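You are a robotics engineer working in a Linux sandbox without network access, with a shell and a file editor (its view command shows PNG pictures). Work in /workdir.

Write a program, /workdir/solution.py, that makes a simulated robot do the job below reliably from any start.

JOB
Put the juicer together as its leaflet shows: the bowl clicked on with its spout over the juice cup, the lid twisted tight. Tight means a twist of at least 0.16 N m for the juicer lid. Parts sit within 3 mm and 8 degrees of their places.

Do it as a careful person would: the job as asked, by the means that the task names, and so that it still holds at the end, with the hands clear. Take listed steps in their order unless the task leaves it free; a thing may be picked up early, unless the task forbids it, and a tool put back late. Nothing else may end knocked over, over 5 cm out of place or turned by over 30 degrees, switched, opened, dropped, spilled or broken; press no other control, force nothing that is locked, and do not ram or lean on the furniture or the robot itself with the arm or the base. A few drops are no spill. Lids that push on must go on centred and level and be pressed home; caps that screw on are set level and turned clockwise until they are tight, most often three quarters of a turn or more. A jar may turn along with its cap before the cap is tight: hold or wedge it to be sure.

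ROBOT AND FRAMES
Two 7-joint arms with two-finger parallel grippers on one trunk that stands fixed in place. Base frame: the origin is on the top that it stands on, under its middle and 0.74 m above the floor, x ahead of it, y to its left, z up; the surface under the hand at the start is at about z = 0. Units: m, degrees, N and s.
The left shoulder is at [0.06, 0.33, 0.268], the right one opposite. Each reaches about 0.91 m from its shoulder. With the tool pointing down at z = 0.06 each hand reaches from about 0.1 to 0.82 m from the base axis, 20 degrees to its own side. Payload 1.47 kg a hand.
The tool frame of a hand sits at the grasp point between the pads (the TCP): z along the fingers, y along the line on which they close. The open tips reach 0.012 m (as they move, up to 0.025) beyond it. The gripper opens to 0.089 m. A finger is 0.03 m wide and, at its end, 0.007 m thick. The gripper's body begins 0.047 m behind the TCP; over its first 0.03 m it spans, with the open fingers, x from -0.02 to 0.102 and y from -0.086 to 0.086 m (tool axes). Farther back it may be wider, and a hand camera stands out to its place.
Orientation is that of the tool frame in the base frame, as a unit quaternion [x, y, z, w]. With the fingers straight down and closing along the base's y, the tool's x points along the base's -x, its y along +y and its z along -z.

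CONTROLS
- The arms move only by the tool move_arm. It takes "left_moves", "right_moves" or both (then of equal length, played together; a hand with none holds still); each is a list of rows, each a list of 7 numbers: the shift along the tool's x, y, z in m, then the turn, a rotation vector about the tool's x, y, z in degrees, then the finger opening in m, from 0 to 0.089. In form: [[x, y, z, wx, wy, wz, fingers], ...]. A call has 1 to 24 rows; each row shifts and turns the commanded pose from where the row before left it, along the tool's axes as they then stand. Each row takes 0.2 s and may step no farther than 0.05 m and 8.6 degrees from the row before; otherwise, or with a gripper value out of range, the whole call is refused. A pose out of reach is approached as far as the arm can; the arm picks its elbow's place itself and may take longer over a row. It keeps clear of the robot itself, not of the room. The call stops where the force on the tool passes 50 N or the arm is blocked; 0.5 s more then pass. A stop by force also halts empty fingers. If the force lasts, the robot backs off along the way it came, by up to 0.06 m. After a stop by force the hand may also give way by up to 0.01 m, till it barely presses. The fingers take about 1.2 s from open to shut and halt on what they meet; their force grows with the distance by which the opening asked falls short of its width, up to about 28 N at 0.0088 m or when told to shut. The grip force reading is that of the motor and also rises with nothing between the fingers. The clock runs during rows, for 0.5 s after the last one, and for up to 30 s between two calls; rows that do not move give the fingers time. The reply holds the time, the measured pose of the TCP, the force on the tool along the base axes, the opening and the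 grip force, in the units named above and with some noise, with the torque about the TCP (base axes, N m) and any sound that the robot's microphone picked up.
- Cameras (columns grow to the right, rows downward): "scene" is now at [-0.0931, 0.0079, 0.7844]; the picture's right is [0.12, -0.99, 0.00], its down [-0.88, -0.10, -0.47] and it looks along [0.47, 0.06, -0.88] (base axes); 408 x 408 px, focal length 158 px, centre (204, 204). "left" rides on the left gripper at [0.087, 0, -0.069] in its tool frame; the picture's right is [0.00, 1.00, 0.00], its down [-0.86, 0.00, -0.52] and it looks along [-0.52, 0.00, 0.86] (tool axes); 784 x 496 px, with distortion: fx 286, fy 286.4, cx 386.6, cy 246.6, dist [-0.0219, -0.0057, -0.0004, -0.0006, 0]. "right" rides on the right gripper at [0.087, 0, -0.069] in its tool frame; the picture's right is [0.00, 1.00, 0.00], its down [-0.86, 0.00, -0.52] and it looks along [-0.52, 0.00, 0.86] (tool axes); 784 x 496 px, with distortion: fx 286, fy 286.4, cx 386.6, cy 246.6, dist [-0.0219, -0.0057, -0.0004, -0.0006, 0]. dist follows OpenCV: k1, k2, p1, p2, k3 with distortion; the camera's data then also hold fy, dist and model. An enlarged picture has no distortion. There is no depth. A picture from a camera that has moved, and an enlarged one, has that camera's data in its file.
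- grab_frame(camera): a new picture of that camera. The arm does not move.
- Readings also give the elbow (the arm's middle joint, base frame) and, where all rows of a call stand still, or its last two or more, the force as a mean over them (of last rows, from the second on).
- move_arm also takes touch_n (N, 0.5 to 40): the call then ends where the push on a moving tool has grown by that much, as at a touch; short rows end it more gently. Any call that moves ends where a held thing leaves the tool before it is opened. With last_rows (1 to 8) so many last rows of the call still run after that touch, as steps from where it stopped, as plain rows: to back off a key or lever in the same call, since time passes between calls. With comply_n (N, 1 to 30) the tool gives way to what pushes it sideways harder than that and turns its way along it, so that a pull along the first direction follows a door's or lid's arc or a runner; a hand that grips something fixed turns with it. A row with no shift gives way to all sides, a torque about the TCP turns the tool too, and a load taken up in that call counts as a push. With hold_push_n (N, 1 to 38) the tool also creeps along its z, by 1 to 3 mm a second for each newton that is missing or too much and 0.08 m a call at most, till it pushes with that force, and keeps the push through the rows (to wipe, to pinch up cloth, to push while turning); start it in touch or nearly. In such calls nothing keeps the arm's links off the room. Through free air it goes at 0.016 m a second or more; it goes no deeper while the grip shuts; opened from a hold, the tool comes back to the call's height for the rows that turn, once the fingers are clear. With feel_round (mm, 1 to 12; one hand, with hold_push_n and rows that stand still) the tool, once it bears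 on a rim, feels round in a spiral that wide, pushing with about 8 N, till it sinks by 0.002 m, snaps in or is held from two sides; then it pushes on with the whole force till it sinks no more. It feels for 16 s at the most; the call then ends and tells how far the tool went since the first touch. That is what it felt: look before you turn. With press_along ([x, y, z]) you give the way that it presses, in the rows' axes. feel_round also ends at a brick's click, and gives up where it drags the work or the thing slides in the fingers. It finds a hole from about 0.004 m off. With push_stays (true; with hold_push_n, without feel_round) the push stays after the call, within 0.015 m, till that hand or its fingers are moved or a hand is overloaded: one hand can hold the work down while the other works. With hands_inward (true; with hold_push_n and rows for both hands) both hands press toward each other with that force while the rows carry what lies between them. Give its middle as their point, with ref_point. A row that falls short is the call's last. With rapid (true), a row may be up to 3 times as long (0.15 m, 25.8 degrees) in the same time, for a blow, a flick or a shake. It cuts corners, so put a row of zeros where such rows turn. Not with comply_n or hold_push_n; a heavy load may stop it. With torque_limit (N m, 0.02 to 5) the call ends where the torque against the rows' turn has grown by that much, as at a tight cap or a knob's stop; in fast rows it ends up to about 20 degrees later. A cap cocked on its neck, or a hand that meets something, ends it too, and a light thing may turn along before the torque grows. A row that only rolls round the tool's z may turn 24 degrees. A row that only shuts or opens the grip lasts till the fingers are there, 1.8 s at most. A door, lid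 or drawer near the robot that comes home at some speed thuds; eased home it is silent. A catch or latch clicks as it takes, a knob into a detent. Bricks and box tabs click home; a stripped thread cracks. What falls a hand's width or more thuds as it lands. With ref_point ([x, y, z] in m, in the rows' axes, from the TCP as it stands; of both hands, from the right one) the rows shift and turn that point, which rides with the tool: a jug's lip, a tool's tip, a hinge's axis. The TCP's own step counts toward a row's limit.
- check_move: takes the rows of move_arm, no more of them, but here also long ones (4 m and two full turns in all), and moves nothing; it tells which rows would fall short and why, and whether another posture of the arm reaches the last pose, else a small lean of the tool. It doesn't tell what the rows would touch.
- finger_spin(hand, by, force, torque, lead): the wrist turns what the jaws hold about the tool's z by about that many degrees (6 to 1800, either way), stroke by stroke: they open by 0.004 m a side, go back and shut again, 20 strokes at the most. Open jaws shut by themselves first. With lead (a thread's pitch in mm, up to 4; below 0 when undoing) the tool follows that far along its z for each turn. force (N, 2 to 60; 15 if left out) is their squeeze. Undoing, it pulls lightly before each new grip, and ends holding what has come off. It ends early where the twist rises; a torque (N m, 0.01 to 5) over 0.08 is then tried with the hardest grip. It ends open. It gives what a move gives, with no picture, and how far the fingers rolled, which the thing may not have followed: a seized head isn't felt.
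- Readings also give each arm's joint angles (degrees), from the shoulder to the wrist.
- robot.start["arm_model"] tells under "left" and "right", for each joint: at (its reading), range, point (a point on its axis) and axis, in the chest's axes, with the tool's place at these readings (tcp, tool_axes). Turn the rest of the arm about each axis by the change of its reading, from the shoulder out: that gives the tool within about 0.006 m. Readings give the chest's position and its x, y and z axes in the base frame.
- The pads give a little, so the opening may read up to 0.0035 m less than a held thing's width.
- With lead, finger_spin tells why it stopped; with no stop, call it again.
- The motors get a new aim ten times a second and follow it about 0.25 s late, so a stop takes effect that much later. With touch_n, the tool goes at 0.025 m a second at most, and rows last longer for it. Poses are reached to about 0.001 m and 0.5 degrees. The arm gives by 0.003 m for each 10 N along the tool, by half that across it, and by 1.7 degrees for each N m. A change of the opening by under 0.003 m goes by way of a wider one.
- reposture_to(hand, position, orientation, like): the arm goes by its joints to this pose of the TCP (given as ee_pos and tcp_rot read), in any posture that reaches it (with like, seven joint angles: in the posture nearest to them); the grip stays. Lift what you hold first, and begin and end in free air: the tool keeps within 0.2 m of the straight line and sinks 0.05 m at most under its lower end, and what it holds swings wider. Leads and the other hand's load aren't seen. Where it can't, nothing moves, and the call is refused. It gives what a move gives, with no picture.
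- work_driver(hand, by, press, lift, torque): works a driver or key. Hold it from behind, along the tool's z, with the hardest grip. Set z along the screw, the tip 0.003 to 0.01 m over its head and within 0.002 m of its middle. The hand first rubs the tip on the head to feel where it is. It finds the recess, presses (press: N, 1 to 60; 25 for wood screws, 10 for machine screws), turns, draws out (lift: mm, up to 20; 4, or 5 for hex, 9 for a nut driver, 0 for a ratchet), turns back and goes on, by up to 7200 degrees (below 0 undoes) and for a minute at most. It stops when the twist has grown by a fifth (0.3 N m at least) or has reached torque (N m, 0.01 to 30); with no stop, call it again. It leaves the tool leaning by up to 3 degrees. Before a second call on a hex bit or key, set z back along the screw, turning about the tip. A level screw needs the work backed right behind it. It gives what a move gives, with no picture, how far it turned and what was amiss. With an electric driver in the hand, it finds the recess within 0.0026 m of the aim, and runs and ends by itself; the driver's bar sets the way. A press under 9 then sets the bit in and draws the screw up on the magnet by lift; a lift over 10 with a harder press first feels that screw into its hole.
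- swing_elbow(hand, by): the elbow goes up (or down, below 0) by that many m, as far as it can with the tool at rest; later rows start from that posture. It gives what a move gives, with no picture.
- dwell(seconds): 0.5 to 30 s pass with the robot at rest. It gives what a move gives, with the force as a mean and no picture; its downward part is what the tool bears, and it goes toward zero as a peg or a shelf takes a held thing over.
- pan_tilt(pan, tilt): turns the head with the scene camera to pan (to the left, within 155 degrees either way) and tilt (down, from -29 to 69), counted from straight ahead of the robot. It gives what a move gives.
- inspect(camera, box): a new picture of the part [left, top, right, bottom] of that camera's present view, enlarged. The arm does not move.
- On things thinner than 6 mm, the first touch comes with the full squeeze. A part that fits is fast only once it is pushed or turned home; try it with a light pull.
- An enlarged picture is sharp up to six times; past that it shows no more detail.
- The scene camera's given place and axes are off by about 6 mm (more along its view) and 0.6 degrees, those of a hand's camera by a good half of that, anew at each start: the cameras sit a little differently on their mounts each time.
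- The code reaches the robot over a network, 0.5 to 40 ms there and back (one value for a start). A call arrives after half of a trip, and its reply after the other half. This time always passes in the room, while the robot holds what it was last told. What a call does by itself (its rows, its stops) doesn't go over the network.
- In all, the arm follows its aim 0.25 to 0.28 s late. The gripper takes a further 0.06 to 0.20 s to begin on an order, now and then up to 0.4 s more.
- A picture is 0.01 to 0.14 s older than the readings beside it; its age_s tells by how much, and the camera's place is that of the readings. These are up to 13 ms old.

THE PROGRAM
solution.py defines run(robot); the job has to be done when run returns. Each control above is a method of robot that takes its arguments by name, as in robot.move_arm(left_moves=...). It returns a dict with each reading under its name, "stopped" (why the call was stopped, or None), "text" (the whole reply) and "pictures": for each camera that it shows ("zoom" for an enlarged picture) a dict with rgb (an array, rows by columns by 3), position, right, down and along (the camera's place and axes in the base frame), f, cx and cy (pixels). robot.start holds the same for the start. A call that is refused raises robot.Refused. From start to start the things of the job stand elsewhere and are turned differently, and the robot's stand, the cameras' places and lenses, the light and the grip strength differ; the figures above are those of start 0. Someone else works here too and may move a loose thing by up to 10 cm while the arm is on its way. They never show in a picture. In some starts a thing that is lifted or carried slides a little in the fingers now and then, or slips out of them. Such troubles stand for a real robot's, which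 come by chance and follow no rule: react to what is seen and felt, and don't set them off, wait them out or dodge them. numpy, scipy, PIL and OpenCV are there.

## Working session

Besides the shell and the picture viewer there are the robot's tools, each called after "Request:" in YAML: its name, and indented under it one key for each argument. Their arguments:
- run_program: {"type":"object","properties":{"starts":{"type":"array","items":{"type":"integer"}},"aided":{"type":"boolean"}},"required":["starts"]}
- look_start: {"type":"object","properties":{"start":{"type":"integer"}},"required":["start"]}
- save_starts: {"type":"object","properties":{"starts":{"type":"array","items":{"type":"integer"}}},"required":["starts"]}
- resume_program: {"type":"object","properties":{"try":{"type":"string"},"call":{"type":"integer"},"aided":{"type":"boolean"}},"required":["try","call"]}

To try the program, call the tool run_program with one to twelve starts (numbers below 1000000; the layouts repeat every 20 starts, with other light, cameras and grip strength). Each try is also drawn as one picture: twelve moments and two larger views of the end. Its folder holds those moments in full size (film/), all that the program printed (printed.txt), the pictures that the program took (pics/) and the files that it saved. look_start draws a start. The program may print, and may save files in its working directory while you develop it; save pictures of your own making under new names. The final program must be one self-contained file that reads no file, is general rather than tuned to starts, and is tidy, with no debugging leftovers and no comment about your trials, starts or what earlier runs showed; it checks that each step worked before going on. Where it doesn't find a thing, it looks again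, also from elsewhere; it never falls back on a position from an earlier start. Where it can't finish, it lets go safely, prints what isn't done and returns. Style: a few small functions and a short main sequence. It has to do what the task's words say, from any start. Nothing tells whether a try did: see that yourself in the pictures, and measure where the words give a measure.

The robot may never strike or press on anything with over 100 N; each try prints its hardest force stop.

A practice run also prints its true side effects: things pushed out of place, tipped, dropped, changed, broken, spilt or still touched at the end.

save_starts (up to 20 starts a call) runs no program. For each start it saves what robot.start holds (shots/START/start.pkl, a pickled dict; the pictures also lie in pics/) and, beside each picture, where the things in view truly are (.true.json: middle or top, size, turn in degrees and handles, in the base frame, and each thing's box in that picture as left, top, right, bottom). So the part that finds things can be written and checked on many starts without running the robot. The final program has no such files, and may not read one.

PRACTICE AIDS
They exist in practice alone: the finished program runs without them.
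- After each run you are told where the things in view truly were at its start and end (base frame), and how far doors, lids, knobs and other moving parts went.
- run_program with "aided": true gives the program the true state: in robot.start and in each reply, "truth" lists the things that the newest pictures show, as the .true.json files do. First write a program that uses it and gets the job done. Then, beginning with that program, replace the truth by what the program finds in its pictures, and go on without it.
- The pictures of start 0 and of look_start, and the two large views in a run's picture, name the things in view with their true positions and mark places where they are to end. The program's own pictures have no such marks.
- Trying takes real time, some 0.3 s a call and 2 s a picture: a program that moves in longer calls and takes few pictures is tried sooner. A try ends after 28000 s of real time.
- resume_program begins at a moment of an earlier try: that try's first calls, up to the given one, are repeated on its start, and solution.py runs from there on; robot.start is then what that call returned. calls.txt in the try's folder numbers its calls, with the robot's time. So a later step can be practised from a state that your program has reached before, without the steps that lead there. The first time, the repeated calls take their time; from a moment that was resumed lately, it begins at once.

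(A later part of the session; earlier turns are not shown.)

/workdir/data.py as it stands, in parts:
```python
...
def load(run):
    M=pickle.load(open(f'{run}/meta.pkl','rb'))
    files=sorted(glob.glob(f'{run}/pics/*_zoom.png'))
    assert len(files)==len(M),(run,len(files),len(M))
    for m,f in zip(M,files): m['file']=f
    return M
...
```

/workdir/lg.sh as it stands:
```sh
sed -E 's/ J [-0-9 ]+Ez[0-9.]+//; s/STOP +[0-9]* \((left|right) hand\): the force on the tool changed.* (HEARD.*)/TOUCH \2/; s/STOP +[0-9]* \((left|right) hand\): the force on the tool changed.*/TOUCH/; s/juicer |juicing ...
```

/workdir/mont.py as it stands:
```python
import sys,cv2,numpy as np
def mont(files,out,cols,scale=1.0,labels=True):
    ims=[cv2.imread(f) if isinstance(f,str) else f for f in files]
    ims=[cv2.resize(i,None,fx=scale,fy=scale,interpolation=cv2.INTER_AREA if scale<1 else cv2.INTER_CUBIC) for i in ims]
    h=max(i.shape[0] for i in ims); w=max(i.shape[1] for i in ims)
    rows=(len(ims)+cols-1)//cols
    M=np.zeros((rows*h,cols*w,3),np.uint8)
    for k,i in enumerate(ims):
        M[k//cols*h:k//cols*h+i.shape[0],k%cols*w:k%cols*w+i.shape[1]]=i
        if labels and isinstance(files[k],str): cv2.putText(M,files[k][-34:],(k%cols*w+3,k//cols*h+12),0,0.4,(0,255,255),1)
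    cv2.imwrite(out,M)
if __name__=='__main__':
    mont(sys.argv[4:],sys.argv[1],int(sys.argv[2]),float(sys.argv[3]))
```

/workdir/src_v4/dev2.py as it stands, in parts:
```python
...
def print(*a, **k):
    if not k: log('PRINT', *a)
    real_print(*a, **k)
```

```bash
cd /workdir && W=160 bash lg.sh runs/028_start16 | tail -n +151 | grep -vE "^[0-9]+ [0-9]+s [lr] .*(travel|let_go|pick)" | head -150
```

```text
  FIND sieve 0 0.02 (308.9 69.1 118.7 y-132 t0.2) d(-16.9 -17.9 8.7) !! Tt14
  FIND pusher 0 0.39 (248.0 559.8 -0.7 y139 t0.0) d(-3.0 -0.2 -4.7) !! Tt0
    EXAM pusher 0.49 (248.5 560.0 -0.2 y-146 t0.0) d(-2.5 0.0 -4.2) !! Tt0
  FIND sieve 0.17 0.06 (376.5 105.4 0.8 y-133 t0.0) d(50.5 18.4 -109.2) !! Tt14
  FIND sieve 0.17 0.14 (482.2 49.1 31.2 y-163 t79.0) d(117.9 -37.9 -110.4) !! Tt14
  FIND sieve 0.17 0.03 (364.0 59.1 80.6 y-90 t180.0) d(38.0 -27.9 -107.4) !! Tt14
  FIND sieve 0.17 0.06 (409.0 56.8 32.1 y-115 t85.1) d(44.3 -27.3 -113.6) !! Tt14
  FIND sieve None 0.21 (4.4 -4.1 3.0 y-89 t0.0) d(-321.6 -91.1 -107.0) !! Tt14
    EXAM sieve 0.20 (24.6 2.6 2.2 y161 t0.0) d(-301.4 -84.4 -107.8) !! Tt14
  FIND sieve None 0.22 (-1.3 45.6 32.9 y-39 t79.0) d(-328.5 -79.6 -108.7) !! Tt14
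    EXAM sieve 0.21 (19.6 6.8 1.6 y-49 t0.0) d(-306.4 -80.2 -108.4) !! Tt14
  FIND sieve None 0.23 (12.7 2.4 80.0 y-90 t180.0) d(-313.3 -84.6 -108.0) !! Tt14
    EXAM sieve 0.20 (17.5 8.0 1.1 y-72 t0.0) d(-308.5 -79.0 -108.9) !! Tt14
  FIND sieve None 0.21 (565.2 -579.8 36.1 y-59 t89.0) d(273.9 -649.1 -112.2) !! Tt14
    EXAM sieve 0.04 (554.5 -563.1 31.1 y-114 t79.0) d(263.2 -634.0 -110.5) !! Tt14
  FIND auger 0 0.45 (583.7 -218.3 3.2 y-123 t0.0) d(6.7 5.7 3.2) !! Tt0
    EXAM auger 0.22 (575.9 -221.9 2.9 y-135 t0.0) d(-1.1 2.1 2.9) !! Tt0
  FIND sieve 0 0.04 (311.6 122.9 120.1 y168 t0.2) d(-14.3 36.0 10.1) !! Tt14
  FIND pusher 0 0.48 (248.9 562.3 -1.0 y-113 t0.0) d(-2.1 2.3 -5.0) !! Tt0
    EXAM pusher 0.63 (248.9 562.3 -0.2 y163 t0.0) d(-2.1 2.3 -4.2) !! Tt0
  FIND auger 0.17 0.45 (583.8 -218.8 2.6 y-122 t0.0) d(6.8 5.2 2.6) !! Tt0
    EXAM auger 0.26 (559.7 -247.1 23.3 y-45 t84.0) d(20.6 -14.8 -11.6) !! Tt0
  FIND auger 0.17 0.47 (562.7 -212.7 23.1 y68 t84.0) d(22.3 -1.8 -11.8) !! Tt0
    EXAM auger 0.26 (560.8 -250.9 23.3 y37 t84.0) d(21.6 -18.4 -11.6) !! Tt0
  FIND auger 0.17 0.35 (572.8 -219.5 78.8 y0 t180.0) d(-4.2 4.5 0.8) !! Tt0
    EXAM auger 0.22 (576.9 -223.9 1.8 y-135 t0.0) d(-0.1 0.1 1.8) Tt0
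  FIND auger 0.17 0.44 (550.7 -209.6 51.2 y-87 t132.7) d(0.5 4.3 -14.2) !! Tt0
    EXAM auger 0.24 (559.1 -245.3 23.3 y-40 t84.0) d(19.9 -12.4 -11.6) !! Tt0
  FIND sieve 0.17 0.07 (357.6 41.0 2.1 y-119 t0.0) d(31.6 -46.0 -107.9) !! Tt14
  FIND sieve 0.17 0.11 (482.2 -43.4 31.5 y-79 t79.0) d(156.9 -168.7 -110.1) !! Tt14
  FIND sieve 0.17 0.04 (361.5 65.8 80.2 y-88 t180.0) d(35.5 -21.2 -107.8) !! Tt14
  FIND sieve 0.17 0.01 (308.8 258.9 88.2 y-126 t133.2) d(-17.5 143.5 -87.5) !! Tt14
  FIND auger None 0.45 (583.8 -218.7 2.8 y-122 t0.0) d(6.8 5.3 2.8) !! Tt0
    EXAM auger 0.25 (568.9 -216.5 56.9 y161 t127.6) d(4.6 -20.7 -5.9) !! Tt0
  FIND auger None 0.46 (561.9 -210.7 24.0 y127 t84.0) d(21.5 0.7 -10.9) !! Tt0
    EXAM auger 0.23 (560.9 -251.2 23.2 y105 t84.0) d(21.7 -18.7 -11.7) !! Tt0
  FIND auger None 0.34 (573.4 -219.9 77.9 y90 t180.0) d(-3.6 4.1 -0.1) !! Tt0
    EXAM auger 0.21 (576.7 -223.7 1.7 y-134 t0.0) d(-0.3 0.3 1.7) Tt0
  FIND auger None 0.42 (561.2 -209.6 53.5 y49 t116.4) d(17.2 2.9 -2.8) !! Tt0
    EXAM auger 0.24 (561.0 -251.7 23.0 y104 t84.0) d(21.9 -19.4 -12.0) !! Tt0
  FIND sieve None 0.23 (6.0 6.4 3.0 y-76 t0.0) d(-320.0 -80.6 -107.0) !! Tt14
    EXAM sieve 0.18 (22.7 4.2 1.3 y76 t0.0) d(-303.3 -82.8 -108.7) !! Tt14
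  FIND sieve None 0.22 (10.3 -40.5 33.0 y26 t79.0) d(-315.3 -89.2 -108.5) !! Tt14
    EXAM sieve 0.18 (17.0 11.3 1.8 y-10 t0.0) d(-309.0 -75.7 -108.2) !! Tt14
  FIND sieve None 0.18 (-4.0 1.2 78.5 y-90 t180.0) d(-330.0 -85.8 -109.5) !! Tt14
  FIND sieve None 0.27 (442.4 660.0 78.6 y162 t128.4) d(116.6 542.4 -94.6) !! Tt14
    EXAM sieve 0.09 (427.9 658.2 84.6 y-129 t125.7) d(102.7 539.5 -87.2) !! Tt14
  FIND leaflet 0 0.40 (554.1 107.7 3.7 y1 t0.0) d 11
  FIND bowl 0 0.30 (344.5 93.3 99.8 y-116 t0.0) d(10.0 8.0 -0.2) dy2.5 !! Tt0
    EXAM bowl 0.48 (338.7 86.2 98.4 y-118 t0.0) d(4.2 0.9 -1.6) dy-0.2 !! Tt0
  FIND auger 0 0.44 (585.8 -219.8 0.6 y-126 t0.0) d(8.8 4.2 0.6) !! Tt0
    EXAM auger 0.00 (588.3 -223.4 0.4 y-128 t0.0) d(11.3 0.6 0.4) !! Tt0
  FIND sieve 0 0.00 (329.0 82.7 119.2 y89 t0.2) d(3.1 -4.3 9.2) !! Tt14
  FIND auger 0.17 0.44 (583.8 -218.4 3.4 y168 t0.0) d(6.8 5.6 3.4) !! Tt0
    EXAM auger 0.00 (600.3 -212.2 2.0 y-55 t0.0) d(23.3 11.8 2.0) !! Tt0
  FIND auger 0.17 0.43 (563.3 -213.1 23.3 y-95 t84.0) d(22.9 -1.9 -11.6) !! Tt0
    EXAM auger 0.00 (613.9 -225.5 2.0 y41 t0.0) d(36.9 -1.5 2.0) !! Tt0
  FIND auger 0.17 0.35 (574.2 -220.0 77.1 y153 t180.0) d(-2.8 4.0 -0.9) !! Tt0
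    EXAM auger 0.00 (590.8 -211.2 2.0 y89 t0.0) d(13.8 12.8 2.0) !! Tt0
  FIND auger 0.17 0.33 (584.7 -220.1 0.1 y-31 t2.4) d(9.3 4.0 0.1) !! Tt0
    EXAM auger 0.00 (577.4 -204.2 2.0 y130 t0.0) d(0.4 19.8 2.0) !! Tt0
  FIND sieve 0.17 0.03 (428.3 -75.9 2.5 y101 t0.0) d(102.3 -162.9 -107.5) !! Tt14
  FIND sieve 0.17 0.08 (443.2 -44.4 31.9 y-102 t79.0) d(116.9 -169.6 -109.7) !! Tt14
  FIND sieve 0.17 0.01 (475.6 -85.7 80.2 y117 t180.0) d(149.6 -172.7 -107.8) !! Tt14
  FIND sieve 0.17 -0.01 (480.6 -36.6 78.3 y-13 t122.4) d(121.7 -121.8 -91.6) !! Tt14
  FIND auger None 0.44 (584.3 -218.8 2.5 y-127 t0.0) d(7.3 5.2 2.5) !! Tt0
    EXAM auger 0.00 (573.3 -222.6 2.0 y-170 t0.0) d(-3.7 1.4 2.0) !! Tt0
  FIND auger None 0.46 (562.9 -210.8 23.0 y125 t84.0) d(22.4 0.0 -11.9) !! Tt0
    EXAM auger 0.00 (612.5 -206.6 2.0 y113 t0.0) d(35.5 17.4 2.0) !! Tt0
  FIND auger None 0.35 (574.6 -220.2 76.6 y90 t180.0) d(-2.4 3.8 -1.4) !! Tt0
    EXAM auger 0.00 (558.8 -212.9 2.0 y87 t0.0) d(-18.2 11.1 2.0) !! Tt0
  FIND auger None 0.37 (551.4 -209.1 50.7 y44 t125.3) d(4.2 3.6 -10.8) !! Tt0
    EXAM auger 0.00 (587.9 -231.8 2.0 y5 t0.0) d(10.9 -7.8 2.0) !! Tt0
  FIND sieve None 0.22 (12.4 -5.7 0.2 y116 t0.0) d(-313.6 -92.7 -109.8) !! Tt14
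    EXAM sieve 0.20 (17.9 -1.5 0.3 y-28 t0.0) d(-308.1 -88.5 -109.7) !! Tt14
  FIND sieve None 0.23 (15.8 -40.3 30.6 y-122 t79.0) d(-311.2 -89.0 -111.0) !! Tt14
    EXAM sieve 0.20 (18.4 -1.1 0.8 y-28 t0.0) d(-307.6 -88.1 -109.2) !! Tt14
  FIND sieve None 0.17 (8.8 -10.0 80.1 y90 t180.0) d(-317.2 -97.0 -107.9) !! Tt14
  FIND sieve None 0.19 (-1.4 -8.5 66.5 y21 t177.1) d(-325.4 -95.4 -121.4) !! Tt14
  FIND sieve 0 0.02 (313.0 66.1 119.6 y170 t0.2) d(-12.8 -20.9 9.6) !! Tt14
  FIND pusher 0 0.39 (248.4 560.2 0.1 y127 t0.0) d(-2.6 0.2 -3.9) !! Tt0
    EXAM pusher 0.48 (249.7 559.6 2.7 y136 t0.0) d(-1.3 -0.4 -1.3) Tt0
  FIND sieve 0.17 0.06 (374.8 64.1 -0.1 y-167 t0.0) d(48.8 -22.9 -110.1) !! Tt14
  FIND sieve 0.17 0.12 (482.4 44.4 32.5 y-159 t79.0) d(118.1 -42.8 -109.1) !! Tt14
  FIND sieve 0.17 0.05 (489.7 -78.6 80.1 y-27 t180.0) d(163.7 -165.6 -107.9) !! Tt14
  FIND sieve 0.17 0.05 (522.2 82.3 36.2 y-149 t83.5) d(157.4 -4.6 -108.4) !! Tt14
  FIND sieve None 0.21 (6.2 -3.9 1.8 y-89 t0.0) d(-319.8 -90.9 -108.2) !! Tt14
    EXAM sieve 0.20 (17.6 7.8 0.8 y-0 t0.0) d(-308.4 -79.2 -109.2) !! Tt14
  FIND sieve None 0.20 (20.7 -29.3 30.9 y-11 t79.0) d(-313.3 -78.9 -110.7) !! Tt14
    EXAM sieve 0.21 (18.5 8.1 2.0 y92 t0.0) d(-307.5 -78.9 -108.0) !! Tt14
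  FIND sieve None 0.22 (10.6 0.2 79.4 y117 t180.0) d(-315.4 -86.8 -108.6) !! Tt14
    EXAM sieve 0.20 (23.6 2.9 2.9 y-1 t0.0) d(-302.4 -84.1 -107.1) !! Tt14
  FIND sieve None 0.17 (12.5 7.0 82.8 y-2 t176.3) d(-312.7 -82.4 -105.1) !! Tt14
  FIND auger 0 0.45 (586.2 -219.5 0.3 y-127 t0.0) d(9.2 4.5 0.3) !! Tt0
    EXAM auger 0.17 (577.2 -224.0 0.6 y-2 t0.0) d(0.2 0.0 0.6) Tt0
  FIND sieve 0 0.02 (347.9 65.8 119.6 y-82 t0.2) d(22.0 -21.2 9.6) !! Tt14
  FIND pusher 0 0.45 (248.9 563.1 -1.5 y-31 t0.0) d(-2.1 3.1 -5.5) !! Tt0
    EXAM pusher 0.66 (249.4 562.3 -0.3 y156 t0.0) d(-1.6 2.3 -4.3) !! Tt0
  FIND auger 0.17 0.44 (584.8 -219.2 1.1 y-122 t0.0) d(7.8 4.8 1.1) !! Tt0
    EXAM auger 0.21 (558.6 -244.1 24.2 y113 t84.0) d(19.6 -12.2 -10.7) !! Tt0
  FIND auger 0.17 0.45 (562.5 -210.5 23.6 y125 t84.0) d(22.0 0.3 -11.3) !! Tt0
    EXAM auger 0.21 (561.8 -255.7 24.0 y78 t84.0) d(22.5 -22.5 -10.9) !! Tt0
  FIND auger 0.17 0.34 (573.0 -219.6 78.6 y-90 t180.0) d(-4.0 4.4 0.6) !! Tt0
    EXAM auger 0.18 (576.8 -222.5 2.2 y1 t0.0) d(-0.2 1.5 2.2) Tt0
  FIND auger 0.17 0.33 (581.4 -219.9 3.6 y105 t3.3) d(6.3 5.2 3.6) !! Tt0
    EXAM auger 0.20 (559.3 -245.9 23.1 y23 t84.0) d(20.1 -13.5 -11.8) !! Tt0
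  FIND sieve 0.17 0.07 (359.3 43.2 1.4 y-169 t0.0) d(33.3 -43.8 -108.6) !! Tt14
  FIND sieve 0.17 0.09 (493.3 -43.0 32.0 y-140 t79.0) d(167.6 -168.3 -109.5) !! Tt14
  FIND sieve 0.17 0.04 (359.5 56.3 79.3 y-171 t180.0) d(33.5 -30.7 -108.7) !! Tt14
  FIND sieve 0.17 0.01 (491.7 -49.4 37.9 y62 t84.4) d(165.5 -175.2 -107.3) !! Tt14
  FIND auger None 0.44 (584.5 -219.2 0.8 y100 t0.0) d(7.5 4.8 0.8) !! Tt0
    EXAM auger 0.21 (560.7 -249.6 23.3 y42 t84.0) d(21.5 -17.0 -11.6) !! Tt0
  FIND auger None 0.33 (620.9 -238.4 23.7 y163 t84.0) d(8.6 1.8 -11.2) !! Tt0
    EXAM auger 0.22 (562.7 -257.5 22.8 y174 t84.0) d(23.4 -24.5 -12.1) !! Tt0
  FIND auger None 0.36 (577.0 -219.7 76.5 y90 t180.0) d(0.0 4.3 -1.5) !! Tt0
    EXAM auger 0.21 (560.1 -248.3 23.5 y39 t84.0) d(21.0 -16.4 -11.4) !! Tt0
  FIND auger None 0.50 (545.1 -206.6 52.2 y-27 t99.7) d(5.1 7.1 6.7) !! Tt0
    EXAM auger 0.20 (559.3 -245.7 23.7 y119 t84.0) d(20.1 -13.1 -11.2) !! Tt0
  FIND sieve None 0.21 (6.5 6.4 -0.1 y-73 t0.0) d(-319.5 -80.6 -110.1) !! Tt14
    EXAM sieve 0.17 (24.0 5.0 2.3 y-29 t0.0) d(-302.0 -82.0 -107.7) !! Tt14
  FIND sieve None 0.22 (8.7 -40.8 30.6 y40 t79.0) d(-317.1 -89.5 -111.0) !! Tt14
    EXAM sieve 0.18 (18.1 12.1 2.8 y-7 t0.0) d(-307.9 -74.9 -107.2) !! Tt14
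  FIND sieve None 0.21 (-24.6 -19.3 81.7 y135 t180.0) d(-350.6 -106.3 -106.3) !! Tt14
    EXAM sieve 0.25 (-32.1 -71.6 33.5 y159 t88.0) d(-354.9 -119.8 -114.1) !! Tt14
  FIND sieve None 0.17 (-29.3 -21.0 79.6 y-86 t172.1) d(-350.9 -104.9 -108.1) !! Tt14
  FIND leaflet 0 0.42 (551.7 107.9 6.0 y1 t0.0) d 10
  FIND bowl 0 0.32 (345.1 92.5 100.7 y-117 t0.0) d(10.7 7.2 0.7) dy1.5 !! Tt0
    EXAM bowl 0.49 (339.4 85.7 98.0 y-117 t0.0) d(5.0 0.4 -2.0) dy0.7 !! Tt0
  FIND auger 0 0.44 (582.4 -219.2 4.3 y-96 t0.0) d(5.4 4.8 4.3) !! Tt0
    EXAM auger 0.00 (583.6 -213.3 4.5 y12 t0.0) d(6.6 10.7 4.5) !! Tt0
  FIND sieve 0 0.00 (328.7 104.4 118.1 y156 t0.2) d(2.9 17.4 8.1) !! Tt14
  FIND auger 0.17 0.44 (582.2 -218.2 4.6 y-95 t0.0) d(5.2 5.8 4.6) !! Tt0
    EXAM auger 0.00 (572.6 -236.9 2.0 y-169 t0.0) d(-4.4 -12.9 2.0) !! Tt0
  FIND auger 0.17 0.47 (561.5 -211.4 23.5 y-161 t84.0) d(21.4 0.8 -11.4) !! Tt0
    EXAM auger 0.00 (606.2 -228.1 2.0 y-80 t0.0) d(29.2 -4.1 2.0) !! Tt0
  FIND auger 0.17 0.33 (576.2 -219.2 77.3 y173 t180.0) d(-0.8 4.8 -0.7) !! Tt0
    EXAM auger 0.00 (572.5 -234.3 2.0 y-126 t0.0) d(-4.5 -10.3 2.0) !! Tt0
  FIND auger 0.17 0.44 (560.1 -211.6 52.0 y131 t113.6) d(17.2 1.8 -2.7) !! Tt0
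    EXAM auger 0.00 (581.5 -218.5 2.0 y-29 t0.0) d(4.5 5.5 2.0) !! Tt0
  FIND sieve 0.17 0.03 (428.3 -75.1 2.5 y80 t0.0) d(102.3 -162.1 -107.5) !! Tt14
  FIND sieve 0.17 0.09 (434.6 -43.9 33.9 y-50 t79.0) d(108.6 -169.2 -107.6) !! Tt14
  FIND sieve 0.17 0.00 (475.8 -85.5 80.0 y180 t180.0) d(149.8 -172.5 -108.0) !! Tt14
  FIND sieve 0.17 -0.03 (343.8 219.8 24.2 y175 t57.0) d(50.5 131.8 -103.5) !! Tt14
  FIND auger None 0.43 (583.3 -220.4 2.9 y-62 t0.0) d(6.3 3.6 2.9) !! Tt0
    EXAM auger 0.00 (583.7 -238.6 2.0 y98 t0.0) d(6.7 -14.6 2.0) !! Tt0
  FIND auger None 0.47 (566.1 -211.1 21.1 y124 t84.0) d(25.2 -1.3 -13.8) !! Tt0
    EXAM auger 0.00 (613.7 -231.4 2.0 y-145 t0.0) d(36.7 -7.4 2.0) !! Tt0
  FIND auger None 0.33 (576.0 -212.0 78.0 y-79 t180.0) d(-1.0 12.0 0.0) !! Tt0
    EXAM auger 0.00 (560.4 -222.4 2.0 y146 t0.0) d(-16.6 1.6 2.0) !! Tt0
  FIND auger None 0.32 (580.6 -218.0 4.5 y107 t2.4) d(5.3 6.0 4.4) !! Tt0
```

```bash
cd /workdir && W=170 bash lg.sh runs/028_start16 | tail -n +151 | grep -vE "FIND|EXAM|survey" | head -70; python - <<'E'
import pickle
M=pickle.load(open('runs/028_start16/meta.pkl','rb'))
for i,m in enumerate(M):
    if 'see_on' in m['stack']: print(i,m['n'],m['stack'],m.get('name'))
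E
cat ov.py
```

```text
304 513s r check>see_on_juicer>travel (334.6 84.5 253.3 y-128 t0.1) F [0.6, -0.4, -1.0] Tz 0.0 w22.0  
  JUICER True d(-0.5 -1.3 0.0) dy-1.0 Tt0 [0.72, 0.68, 0.62]
  ON sieve ('(6.6 -17.6 7.5 y-0 t14.7)', 'd(0.1 -2.1 0.2) Tt14', False) [0.72, 0.68, 0.62, 0.74, 0.68, 0.82]
306 517s r check>nudge>travel (334.1 82.7 248.6 y170 t0.2) F [0.5, -0.3, 0.0] Tz -0.02 w0.1  
307 519s r check>nudge>travel (334.6 83.6 227.6 y170 t0.3) F [-0.1, 0.9, 0.5] Tz 0.04 w0.1  
308 522s r check>nudge (334.7 83.4 165.9 y170 t0.2) F [0.3, -0.2, -0.8] Tz 0.02 w0.1  
309 523s r check>nudge (350.5 81.8 167.5 y171 t0.2) F [-1.3, 1.5, 1.5] Tz 0.02 w0.1  
310 524s r check>nudge (335.0 83.9 166.1 y170 t0.3) F [-0.8, 0.9, 0.5] Tz 0.0 w0.1  
311 525s r check>nudge (335.4 84.4 227.9 y170 t0.3) F [-0.7, -0.1, -0.5] Tz 0.0 w31.0  
  JUICER True d(-1.0 -1.2 0.0) dy-1.0 Tt0 [0.79, 0.76, 0.77]
  ON sieve ('(5.8 -7.4 3.0 y0 t5.8)', 'd(0.1 -0.6 -0.2) Tt7', False) [0.79, 0.76, 0.77, 0.66, 0.83, 0.72]
313 528s r check>nudge>travel (335.4 85.0 249.6 y170 t0.3) F [-0.7, -0.4, -0.4] Tz -0.01 w0.0  
314 529s r check>nudge>travel (334.5 85.0 248.6 y-169 t0.3) F [0.4, 0.1, 0.8] Tz -0.02 w0.0  
315 530s r check>nudge>travel (334.0 85.2 229.2 y-169 t0.1) F [-0.1, 1.2, 0.2] Tz -0.01 w0.0  
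316 533s r check>nudge (334.4 84.1 165.6 y-169 t0.1) F [0.6, -0.5, 0.1] Tz 0.02 w0.0  
317 534s r check>nudge (351.0 87.3 166.5 y-169 t0.1) F [0.8, -0.5, 0.2] Tz 0.02 w0.0  
318 536s r check>nudge (334.8 84.6 165.8 y-169 t0.2) F [0.5, 0.4, 0.3] Tz -0.02 w0.0  
319 536s r check>nudge (334.4 82.5 228.1 y-169 t0.2) F [0.4, -0.6, -0.4] Tz -0.03 w30.7  
  JUICER True d(-0.9 -0.9 0.0) dy-1.0 Tt0 [0.8, 0.78, 0.85]
  ON sieve ('(-0.3 2.3 1.0 y0 t1.9)', 'd(3.6 0.0 1.0) !! Tt0', True) [0.8, 0.78, 0.85, 0.8, 0.78, 0.6]
PRINT the sieve is in place
PLAN auger right 0 (581.5 -226.1 2.7 y-45 t0.0) lean 10
322 540s r pick>travel (334.8 81.4 234.4 y-169 t0.1) F [-0.3, -0.2, 0.4] Tz 0.0 w43.0  
323 544s r pick>travel (569.6 -214.2 161.9 y-45 t10.2) F [-0.9, 0.2, -0.5] Tz 0.0 w43.0  
  SIGHT auger (577.2 -225.4 -0.6 y-45 t0.0) d(0.2 -1.4 -0.6) Tt0 [0.46, 0.82, 0.82, 0.84]
325 545s r pick (566.3 -213.1 159.9 y-45 t10.2) F [0.7, 0.3, -0.3] Tz 0.02 w43.0  
326 547s r pick (570.0 -218.0 124.2 y-45 t10.2) F [-0.8, -0.5, 0.3] Tz -0.03 w43.0  
327 549s r pick (573.9 -222.6 88.7 y-45 t10.2) F [-0.1, -0.1, 0.3] Tz 0.0 w43.0  
328 550s r pick>fingers (574.6 -221.5 91.3 y-45 t10.2) F [0.8, -0.3, 2.5] Tz -0.01 w17.9  
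329 551s r  (572.5 -221.8 111.0 y-45 t10.2) F [-0.6, 0.5, -1.3] Tz 0.04 w17.9  
330 552s r lower>size_up>travel (572.1 -221.6 117.9 y-45 t10.2) F [0.3, 0.0, -1.0] Tz 0.01 w17.9  
331 557s r lower>size_up>travel (387.8 -10.2 306.3 y-128 t10.0) F [-0.2, 0.1, -0.6] Tz 0.01 w17.9  
  JUICER True d(-1.3 -0.4 0.0) dy-1.0 Tt0 [0.75, 0.74, 0.79]
333 561s r lower>travel (337.1 87.1 305.6 y-128 t10.2) F [-0.2, -0.1, -0.9] Tz 0.0 w17.9  
  LOAD auger (334.0 83.4 213.5 y-128 t0.5) d(-0.2 -1.0 0.5) Tt0 [0.72, 0.74, 0.73] slid 2.4
335 563s r lower (338.2 89.4 285.2 y-128 t10.7) F [-0.2, 0.8, -1.2] Tz -0.01 w17.9  
  LOAD auger (334.2 84.8 192.7 y-128 t0.3) d(-0.8 -1.4 -0.3) Tt1 [0.76, 0.74, 0.76] slid 0.5
337 566s r lower (338.6 89.1 228.9 y-128 t10.7) F [-1.0, 0.1, 0.1] Tz 0.01 w17.9  
338 569s r lower (339.4 91.1 220.4 y-128 t10.7) F [-0.2, 0.5, -2.0] Tz -0.03 w17.9 TOUCH
339 570s r lower (336.9 88.5 227.2 y-128 t11.1) F [0.1, -0.9, -0.6] Tz 0.02 w17.9  
340 572s r lower (337.9 89.2 216.6 y-128 t11.0) F [1.5, 1.2, -1.4] Tz 0.03 w17.9  
341 574s r lower (338.0 89.7 196.5 y-128 t11.0) F [0.1, 0.0, 0.6] Tz -0.01 w17.9 TOUCH
342 575s r let_go>fingers (338.0 89.7 196.5 y-128 t11.0) F [-0.5, 0.3, 0.2] Tz -0.01 w22.9  
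343 576s r let_go>fingers (338.0 89.8 196.5 y-128 t11.0) F [-0.3, -0.2, -0.1] Tz -0.01 w33.2  
344 578s r let_go (345.7 98.9 254.6 y-128 t11.0) F [0.1, 0.5, -0.2] Tz 0.0 w33.2  
  JUICER True d(-0.5 -1.3 0.0) dy-1.0 Tt0 [0.73, 0.81, 0.73]
  ON auger ('(2.4 -0.9 -0.3 y0 t1.3)', 'd(-1.3 -1.9 -0.3) Tt0', True) [0.73, 0.81, 0.73, 0.81, 0.74, 0.73]
PRINT the auger is in place
346 582s r plan>make_way>park>travel (431.1 -300.4 420.9 y180 t8.0) F [-0.4, -1.1, -0.2] Tz -0.02 w33.2  
PLAN lid left 0 (393.1 399.5 2.4 y155 t0.0) lean 0
348 584s l pick>travel (392.6 398.7 148.1 y-165 t0.5) F [-0.2, 0.3, -0.4] Tz -0.04 w71.1  
349 585s l pick>travel (392.4 398.5 135.1 y-165 t0.4) F [0.3, -0.2, 0.6] Tz 0.0 w71.1  
  SIGHT lid (394.5 398.1 3.8 y155 t0.0) d(-0.5 0.1 -0.2) Tt0 [0.79, 0.85, 0.85, 0.85]
351 586s l pick (393.3 397.4 136.4 y-165 t0.3) F [0.7, 0.9, 0.0] Tz -0.02 w71.1  
352 588s l pick (394.1 397.6 101.6 y-165 t0.2) F [-0.2, 0.3, 0.1] Tz 0.02 w71.1  
353 590s l pick (394.4 398.1 67.3 y-165 t0.2) F [0.3, 0.0, -0.8] Tz 0.0 w71.1  
354 592s l pick>fingers (395.0 398.4 67.5 y-165 t0.3) F [-0.1, -0.6, 0.6] Tz -0.02 w46.4  
355 593s l  (395.0 398.0 88.1 y-165 t0.3) F [0.5, -0.1, 0.3] Tz -0.02 w46.4  
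356 598s l lower>size_up>travel (426.3 25.0 280.0 y-98 t0.1) F [-0.5, -0.2, -0.5] Tz 0.02 w46.4  
  JUICER True d(-1.0 -0.7 0.0) dy-1.0 Tt0 [0.67, 0.72, 0.75]
358 600s l lower>travel (334.1 85.9 275.1 y-98 t0.1) F [-0.8, 0.1, -0.7] Tz -0.03 w46.4  
  LOAD lid (333.9 85.1 211.0 y-138 t0.1) d(-0.1 -1.0 -1.0) Tt0 [0.85, 0.84, 0.83] slid 1.9
360 602s l lower (335.8 86.3 255.6 y-98 t0.1) F [-0.6, -0.1, -1.2] Tz 0.0 w46.4  
  LOAD lid (335.4 85.4 192.0 y-138 t0.2) d(-0.5 -0.5 0.0) Tt0 [0.88, 0.87, 0.9] slid 0.6
362 603s l lower (335.0 86.0 252.5 y-98 t0.1) F [0.1, -0.8, -1.5] Tz 0.02 w46.4  
363 606s l lower (335.3 85.2 243.3 y-98 t0.1) F [0.5, -0.2, -1.0] Tz 0.01 w46.4  
364 607s l press (334.9 85.3 240.9 y-98 t0.1) F [-1.2, 0.1, 3.1] Tz 0.01 w46.4  
365 608s l tighten>press (335.0 85.3 240.6 y-110 t0.1) F [-1.1, 0.8, 5.2] Tz -0.01 w46.4  
366 609s l tighten>press (335.4 85.3 240.3 y-122 t0.2) F [-0.6, 0.1, 3.5] Tz 0.04 w46.4  
367 610s l tighten>press (335.5 85.2 240.1 y-134 t0.1) F [-0.8, 1.2, 3.3] Tz 0.02 w46.4  
31 73 check>see_on_juicer>look>picture juice cup
36 100 check>see_on_juicer>look>picture juicing bowl
41 122 check>see_on_juicer>look>picture wiper cage
46 144 check>see_on_juicer>look>picture juicer sieve
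185 305 check>see_on_juicer>look>picture juicer sieve
186 312 check>see_on_juicer>look>picture juicer sieve
187 320 check>see_on_juicer>look>picture juicer sieve
192 345 check>see_on_juicer>look>picture auger
197 387 check>see_on_juicer>look>picture juicer lid
202 413 check>see_on_juicer>look>picture pusher
"""ov.py RUN n1,n2,.. [cols] [scale]: overlay of the true pose"""
from data import *
from mont import mont
import sys
run=sys.argv[1]; ns=[int(x) for x in sys.argv[2].split(',')]
out=[]
for m in load(run):
    if m['n'] in ns:
        v=view(m,m.get('mount',np.zeros(6))); n=m.get('name')
        img=cv2.imread(m['file'])
        if len(sys.argv)<=5 and n in m['truth'] and m['truth'][n]['tilt']<2: draw(v,SHAPES[n],tpose(m['truth'][n]),img)
        cv2.putText(img,'%d %s'%(m['n'],n),(3,14),0,.5,(0,255,255)); out.append(img)
mont(out,'v/a.png',int(sys.argv[3]) if len(sys.argv)>3 else 2,float(sys.argv[4]) if len(sys.argv)>4 else 1)
```

```bash
cd /workdir && python ov.py runs/028_start16 144,305,312,320 2 1 nodraw
```

```text
(no output)
```

View /workdir/v/a.png

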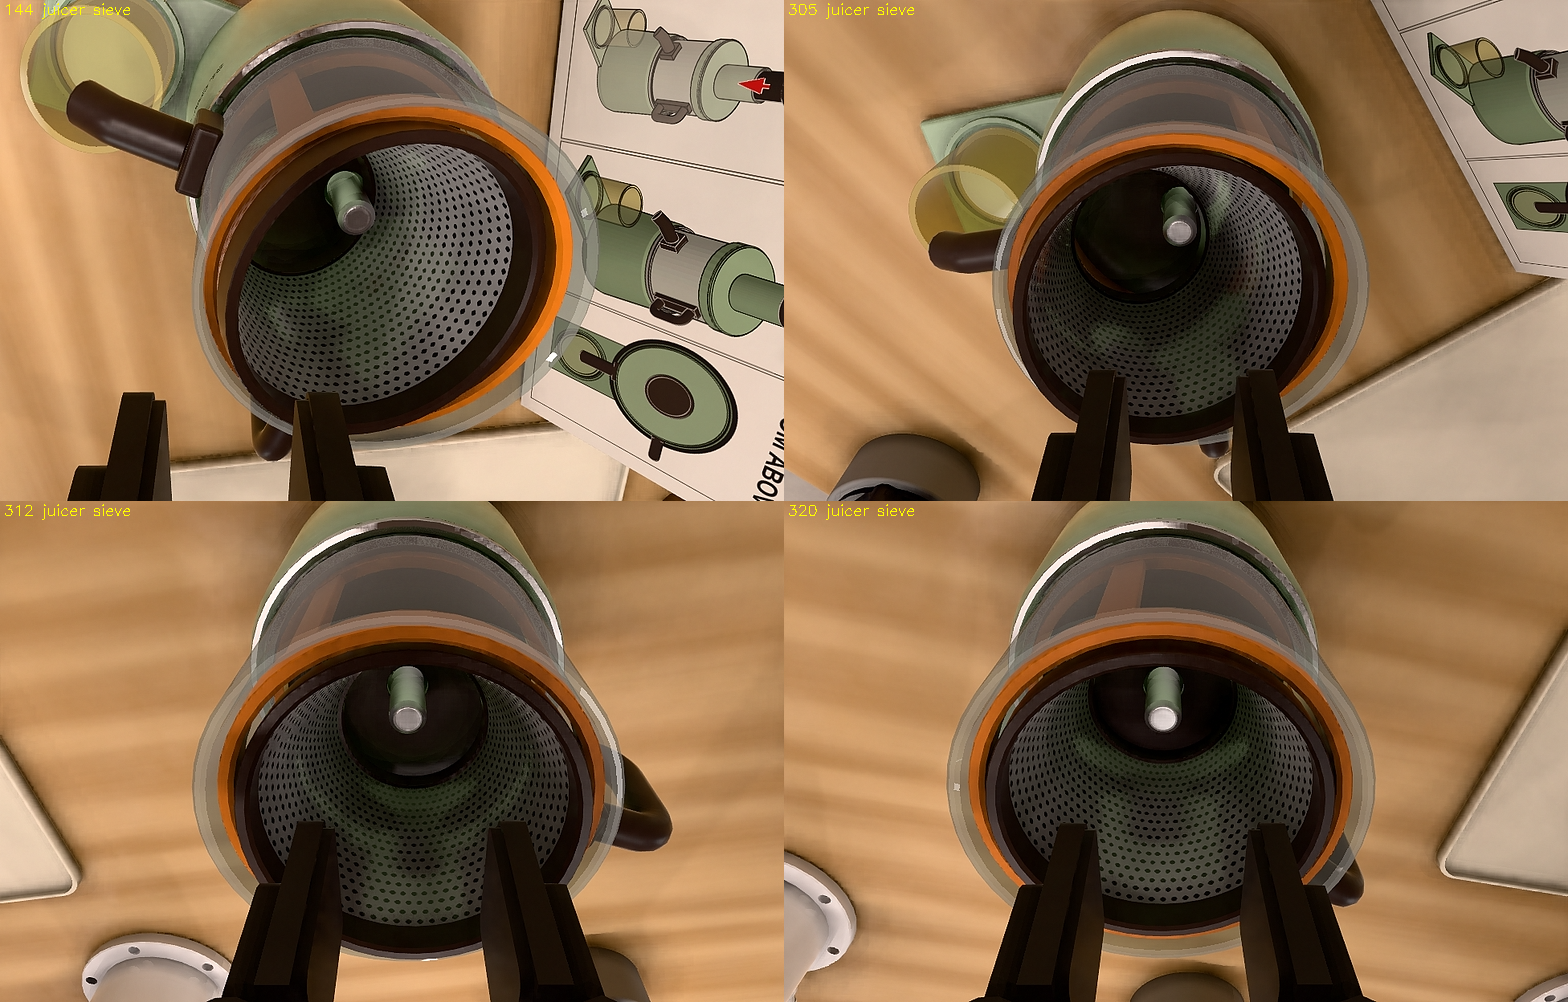

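```bash
cd /workdir && W=150 bash lg.sh runs/028_start7 | awk '/PLAN lid/{f=1} f' | head -120
```

```text
PLAN lid left 0 (404.4 348.2 0.6 y-21 t0.0) lean 0
204 348s l pick>travel (405.6 347.2 146.3 y-111 t0.3) F [-0.6, 0.3, -0.1] Tz 0.0 w70.9  
205 349s l pick>travel (404.3 347.6 131.9 y-111 t0.1) F [0.3, -0.7, -0.8] Tz 0.0 w70.9  
  SIGHT lid (408.0 349.8 3.6 y-21 t0.0) d(0.0 -1.2 -0.4) Tt0 [0.49, 0.83, 0.84, 0.85]
207 350s l pick (408.9 349.1 136.4 y-111 t0.0) F [0.0, -0.1, -0.3] Tz -0.03 w70.9  
208 352s l pick (407.6 348.4 100.6 y-111 t0.0) F [0.1, 1.0, 0.2] Tz -0.02 w70.9  
209 354s l pick (407.9 349.5 66.0 y-111 t0.1) F [-0.4, -0.4, -0.3] Tz -0.02 w70.9  
210 356s l pick>fingers (407.9 349.4 66.0 y-111 t0.0) F [-0.8, 0.7, -0.4] Tz -0.04 w45.6  
211 357s l  (407.5 349.6 86.7 y-111 t0.0) F [-0.1, -1.0, -1.4] Tz 0.02 w45.6  
212 363s l lower>size_up>travel (269.4 65.0 273.0 y-118 t0.2) F [-0.6, 0.0, -1.3] Tz 0.0 w45.2  
213 364s l lower>size_up>travel (227.7 42.5 275.7 y-119 t0.1) F [0.8, -0.4, -0.2] Tz -0.03 w45.2  
  JUICER True d(-1.8 0.1 0.0) dy1.6 Tt0 [0.66, 0.71, 0.67]
215 366s l lower>travel (162.2 130.6 277.4 y-119 t0.1) F [0.0, 0.1, -0.3] Tz 0.02 w45.2  
216 367s l lower>travel>lift_elbow (162.5 130.3 277.3 y-119 t0.1) F [0.6, -0.3, -1.8] Tz 0.02 w45.2  
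  LOAD lid (162.7 130.9 214.4 y-29 t0.5) d(-0.1 -0.4 -0.6) Tt0 [0.82, 0.82, 0.86] slid 0.7
218 369s l lower (161.0 130.5 255.9 y-119 t0.5) F [0.2, -0.3, -0.1] Tz -0.03 w45.2  
  LOAD lid (161.2 130.2 192.8 y-29 t0.2) d(0.3 -0.6 -1.2) Tt0 [0.84, 0.84, 0.84] slid 0.4
220 370s l lower (162.0 130.9 253.9 y-119 t0.4) F [-0.1, 0.0, -1.0] Tz 0.0 w45.2  
221 372s l lower (161.1 130.7 242.2 y-119 t0.6) F [-0.3, -0.2, -1.2] Tz -0.01 w45.2  
222 374s l press (162.4 130.3 239.8 y-119 t0.5) F [6.1, -0.6, 2.6] Tz 0.0 w45.2  
223 375s l tighten>press (162.5 130.3 239.5 y-131 t0.3) F [0.9, -2.3, 2.5] Tz 0.04 w45.2  
224 376s l tighten>press (162.3 130.4 239.3 y-143 t0.2) F [-2.6, 3.8, 5.8] Tz 0.03 w45.2  HEARD pop
225 377s l tighten>click>press (162.3 130.5 239.1 y-143 t0.3) F [2.7, 1.0, 9.1] Tz 0.01 w45.2  
226 379s l tighten>click>press (162.3 130.5 239.1 y-143 t0.3) F [-2.2, 1.5, 10.1] Tz -0.03 w45.2  
227 380s l tighten>click>press (162.3 130.5 239.1 y-144 t0.3) F [-1.8, 0.4, 10.2] Tz -0.02 w45.2  
228 382s l tighten>click>press (162.2 130.6 239.1 y-144 t0.4) F [1.8, -1.6, 8.6] Tz 0.0 w45.2  
229 384s l tighten>click>press (161.8 130.2 239.0 y-143 t0.4) F [2.8, 1.6, 8.5] Tz -0.05 w45.2  
230 385s l tighten>click>press (162.2 129.4 239.3 y-144 t0.0) F [-1.2, 3.4, 7.8] Tz -0.01 w45.2  
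231 387s l tighten>click>press (162.6 129.7 239.3 y-144 t0.2) F [-4.7, 1.1, 8.1] Tz -0.06 w45.2  
232 388s l tighten>click>press (163.1 130.9 239.0 y-143 t0.4) F [-5.4, -0.7, 10.2] Tz -0.02 w45.2  
233 390s l tighten>click>press (162.7 131.9 239.2 y-143 t0.4) F [-1.4, -4.5, 9.0] Tz 0.02 w45.2  
234 392s l tighten>click>press (161.7 131.6 239.3 y-143 t0.6) F [4.7, 0.1, 10.0] Tz 0.01 w45.2  
235 393s l tighten>click>press (160.5 129.9 238.9 y-143 t0.5) F [4.8, 3.7, 10.4] Tz -0.02 w45.2  
236 395s l tighten>click>press (161.3 129.5 239.1 y-143 t0.1) F [1.2, 5.9, 9.7] Tz -0.01 w45.2  
237 396s l tighten>click>press (163.4 128.4 239.5 y-143 t0.6) F [-4.5, 3.2, 9.2] Tz 0.03 w45.2  
PRINT the bowl does not click; trying again
238 398s l let_go>fingers (163.2 128.6 239.5 y-143 t0.5) F [1.0, -0.4, -0.1] Tz 0.02 w51.6  
239 399s l let_go>fingers (163.2 128.6 239.4 y-143 t0.5) F [0.2, 0.2, -0.3] Tz 0.02 w62.0  
240 400s l let_go (164.1 129.2 295.8 y-143 t0.5) F [0.7, 0.2, 0.8] Tz -0.03 w62.0  
  ON lid ('(-1.0 -1.7 3.0 y0 t0.1)', 'd(-0.7 -0.8 -1.0) Tt0', True) [0.56, 0.92, 0.92]
PLAN lid left 0 (162.4 129.2 176.0 y51 t0.1) lean 0
243 404s l pick>travel (163.0 128.5 307.9 y121 t0.3) F [-0.9, -0.1, 0.4] Tz -0.04 w70.7  
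  SIGHT lid (162.5 130.0 176.3 y51 t0.0) d(-0.5 -0.0 -0.7) Tt0 [0.94, 0.94, 0.95, 0.95]
245 405s l pick (162.8 129.5 308.9 y121 t0.3) F [0.1, 0.1, 0.3] Tz -0.01 w70.7  
246 407s l pick (162.7 128.7 272.6 y121 t0.1) F [-1.1, -0.2, -0.9] Tz 0.02 w70.7  
247 409s l pick (162.7 130.0 239.3 y121 t0.1) F [-0.2, 0.6, 0.2] Tz 0.02 w70.7  
248 411s l pick>fingers (162.7 130.1 239.4 y121 t0.1) F [-0.6, -0.8, 0.6] Tz 0.01 w46.0  
249 413s l press (162.7 130.1 239.4 y121 t0.1) F [-0.3, 1.9, 4.4] Tz 0.0 w46.0  
250 414s l click>press (162.8 130.0 239.4 y121 t0.1) F [-1.6, 4.7, 10.9] Tz -0.01 w46.0  
251 416s l click>press (162.7 130.1 239.4 y121 t0.2) F [-3.0, 2.3, 12.1] Tz -0.01 w46.0  
252 418s l click>press (162.8 130.1 239.3 y121 t0.3) F [-1.8, -2.7, 10.0] Tz 0.03 w46.0  
253 419s l click>press (162.7 130.1 239.3 y121 t0.3) F [4.2, -0.9, 10.3] Tz -0.02 w46.0  
254 421s l click>press (162.6 130.0 239.3 y121 t0.2) F [4.1, 3.6, 10.4] Tz 0.0 w46.0  
255 422s l click>press (162.7 129.8 239.3 y121 t0.3) F [0.5, 5.1, 10.7] Tz -0.04 w46.0  
256 424s l click>press (162.9 129.8 239.3 y121 t0.3) F [-2.5, 3.9, 9.9] Tz 0.01 w46.0  
257 425s l click>press (163.1 130.2 239.3 y121 t0.5) F [-4.9, -2.6, 11.3] Tz 0.0 w46.0  
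258 427s l click>press (163.4 131.1 239.3 y121 t0.6) F [-0.7, -5.0, 9.3] Tz 0.02 w46.0  
259 428s l click>press (162.3 131.0 239.1 y121 t0.3) F [3.3, 0.1, 9.4] Tz 0.03 w46.0  
260 430s l click>press (161.0 130.3 239.5 y121 t0.5) F [5.4, 3.5, 8.8] Tz 0.0 w46.0  
261 432s l click>press (162.0 129.2 239.6 y121 t0.3) F [0.9, 7.3, 8.6] Tz -0.06 w46.0  
262 433s l click>press (164.0 128.4 239.8 y121 t0.2) F [-3.0, 4.3, 10.3] Tz -0.07 w46.0  
PRINT the bowl does not click; trying again
263 435s l let_go>fingers (164.1 129.2 239.9 y121 t0.3) F [0.1, 0.1, 0.2] Tz -0.02 w52.5  
264 437s l let_go>fingers (164.0 129.2 239.8 y121 t0.3) F [-0.6, -0.7, 0.1] Tz -0.02 w62.4  
265 438s l let_go (164.7 128.6 295.3 y121 t0.4) F [0.2, -0.1, -0.6] Tz 0.02 w62.4  
  ON lid ('(0.6 -1.1 4.1 y-0 t0.0)', 'd(-0.1 0.8 -0.9) Tt0', True) [0.95, 0.94, 0.94]
PLAN lid left 0 (163.0 130.8 177.1 y51 t0.0) lean 0
268 440s l pick>travel (162.4 131.2 309.5 y121 t0.2) F [-0.6, -0.3, -0.1] Tz 0.0 w71.1  
  SIGHT lid (163.2 130.7 177.3 y51 t0.0) d(0.2 0.7 -0.7) Tt0 [0.94, 0.94, 0.94, 0.95]
270 441s l pick (162.4 131.2 309.5 y121 t0.2) F [0.1, -0.2, 0.8] Tz 0.01 w71.1  
271 443s l pick (163.0 130.0 274.4 y121 t0.3) F [-0.9, 0.3, 0.5] Tz 0.0 w71.1  
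272 445s l pick (162.9 130.8 239.4 y121 t0.2) F [-0.9, -0.7, -0.6] Tz -0.01 w71.1  
273 447s l pick>fingers (163.1 130.9 239.6 y121 t0.2) F [0.8, 0.7, 1.2] Tz -0.01 w45.8  
274 448s l press (163.2 131.3 238.7 y121 t0.4) F [-1.4, 5.9, 4.7] Tz -0.04 w45.8  HEARD snap
275 450s l tighten>press (163.4 131.4 238.5 y109 t0.4) F [-0.6, 0.9, 3.2] Tz -0.03 w45.8  
276 450s l tighten>press (163.5 131.4 238.2 y97 t0.4) F [-1.0, 1.9, 4.6] Tz 0.02 w45.8  
277 451s l tighten>press (163.4 131.5 238.0 y85 t0.3) F [1.4, 2.5, 6.0] Tz 0.05 w45.8  
278 452s l tighten>press (163.5 131.5 237.8 y73 t0.4) F [-0.8, -1.6, 4.3] Tz 0.02 w45.8  
279 453s l tighten>press (163.6 131.4 237.5 y61 t0.3) F [2.9, 3.2, 3.6] Tz 0.0 w45.8  
280 454s l tighten>press (163.5 131.6 237.2 y49 t0.3) F [0.0, -2.1, 3.6] Tz 0.06 w45.8  
281 455s l tighten>press (163.6 131.5 237.0 y37 t0.3) F [1.5, -0.3, 3.6] Tz 0.05 w45.8  
282 456s l tighten>press (163.7 131.4 236.7 y25 t0.4) F [-1.3, -3.1, 3.2] Tz 0.04 w45.8  
283 457s l tighten>press (163.9 131.2 236.3 y13 t0.4) F [0.0, 1.0, 4.3] Tz 0.04 w45.8  
284 458s l tighten>press (163.9 131.2 236.0 y1 t0.4) F [-0.7, -2.8, 3.4] Tz -0.02 w45.8  
285 459s l tighten>press (164.0 130.9 235.8 y-11 t0.3) F [-1.0, 0.1, 4.7] Tz 0.03 w45.8  
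286 460s l tighten>press (164.0 130.9 235.5 y-23 t0.2) F [-0.4, -2.1, 4.2] Tz 0.13 w45.8  
287 462s l tighten>fingers (163.9 130.8 235.5 y-23 t0.1) F [0.2, -0.8, 0.4] Tz 0.01 w71.0  
288 466s l tighten (163.5 131.0 232.8 y97 t0.2) F [-0.1, -0.4, -0.6] Tz -0.03 w71.0  
289 468s l tighten>fingers (163.4 131.8 232.8 y97 t0.2) F [-0.5, 0.9, 0.4] Tz 0.01 w45.5  
290 469s l tighten>press (163.5 131.8 232.7 y93 t0.3) F [-1.7, -1.2, 5.3] Tz 0.23 w45.5  
291 471s l tighten>press (163.6 131.8 232.7 y89 t0.4) F [-2.4, 2.5, 7.1] Tz 0.24 w45.5  
292 472s l tighten>press (163.6 131.9 232.6 y85 t0.5) F [-1.6, -2.8, 5.0] Tz 0.32 w45.5  
293 474s l let_go>fingers (163.6 131.9 232.5 y85 t0.5) F [-0.1, -0.3, 0.7] Tz -0.02 w51.7  
294 475s l let_go>fingers (163.6 131.9 232.5 y85 t0.5) F [-0.7, 0.2, 0.9] Tz 0.01 w61.5  
295 476s l let_go (162.9 133.0 290.1 y84 t0.5) F [0.3, -0.7, 0.0] Tz -0.04 w61.5  
  ON lid ('(1.2 -1.1 0.1 y0 t0.1)', 'd(0.3 0.2 0.1) Tt0', True) [0.92, 0.91, 0.91]
PRINT the lid is in place
PLAN pusher left 0 (235.0 444.7 -0.7 y-116 t0.0) lean 0
298 481s l pick>travel (236.7 444.8 154.9 y-147 t0.1) F [-0.5, -0.2, 0.4] Tz 0.03 w72.9  
299 483s l pick>travel>lift_elbow (236.9 444.4 155.6 y-147 t0.3) F [0.8, 0.4, 0.1] Tz -0.02 w72.9  
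  SIGHT pusher (239.2 446.1 3.6 y-116 t0.0) d(-0.8 -0.9 -0.4) Tt0 [0.48, 0.86, 0.87, 0.87]
301 484s l pick (240.2 446.1 160.1 y-146 t0.3) F [-0.6, 0.5, -0.1] Tz 0.0 w72.9  
302 486s l pick (240.0 445.4 124.1 y-146 t0.2) F [-0.5, 0.3, -0.1] Tz 0.01 w72.9  
303 488s l pick (239.1 446.5 88.6 y-146 t0.2) F [-0.5, -0.6, 0.2] Tz 0.02 w72.9  
304 490s l pick>fingers (239.0 446.5 88.7 y-146 t0.3) F [0.5, -0.4, 0.0] Tz 0.02 w48.8  
305 491s l  (238.2 447.3 109.0 y-146 t0.3) F [-0.8, -0.1, -0.8] Tz 0.02 w48.8  
306 496s l lower>size_up>travel (226.1 221.3 361.5 y120 t0.1) F [-0.5, -0.5, 0.0] Tz 0.04 w48.8  
  JUICER True d(-0.3 0.2 0.0) dy1.6 Tt0 [0.93, 0.92, 0.93]
308 500s l lower>travel (162.8 130.1 361.8 y120 t0.1) F [0.1, -0.1, -0.2] Tz -0.02 w48.1  
  LOAD pusher (162.9 130.3 276.9 y150 t0.1) d(-0.2 0.3 -0.1) Tt0 [0.86, 0.85, 0.86] slid 0.1
310 502s l lower (162.9 131.4 339.8 y120 t0.1) F [-0.3, -1.0, 0.0] Tz 0.01 w48.1  
  LOAD pusher (163.0 131.6 254.6 y150 t0.1) d(-0.0 0.6 -0.4) Tt0 [0.83, 0.83, 0.85] slid 0.4
312 503s l lower (162.8 131.6 337.1 y121 t0.1) F [-0.2, -0.4, -0.7] Tz -0.03 w48.1  
313 505s l lower (163.8 131.0 325.4 y121 t0.1) F [0.3, 0.5, -0.4] Tz 0.02 w48.1  
314 509s l lower (163.6 130.8 275.2 y121 t0.2) F [-0.6, 0.2, 0.3] Tz 0.03 w48.1  
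315 511s l press (163.9 130.8 272.2 y121 t0.3) F [-0.9, 0.8, 3.9] Tz 0.01 w48.1  
316 512s l let_go>fingers (163.8 131.3 269.4 y121 t0.3) F [0.5, 0.7, -0.6] Tz 0.0 w54.2  
317 513s l let_go>fingers (163.8 131.3 269.3 y121 t0.3) F [0.8, -0.2, 0.4] Tz 0.02 w63.9  
318 514s l let_go (163.8 131.6 328.7 y121 t0.3) F [-0.7, 0.0, 0.6] Tz 0.0 w63.9  
  JUICER True d(-0.3 0.1 0.0) dy1.6 Tt0 [0.6, 0.61, 0.59]
```

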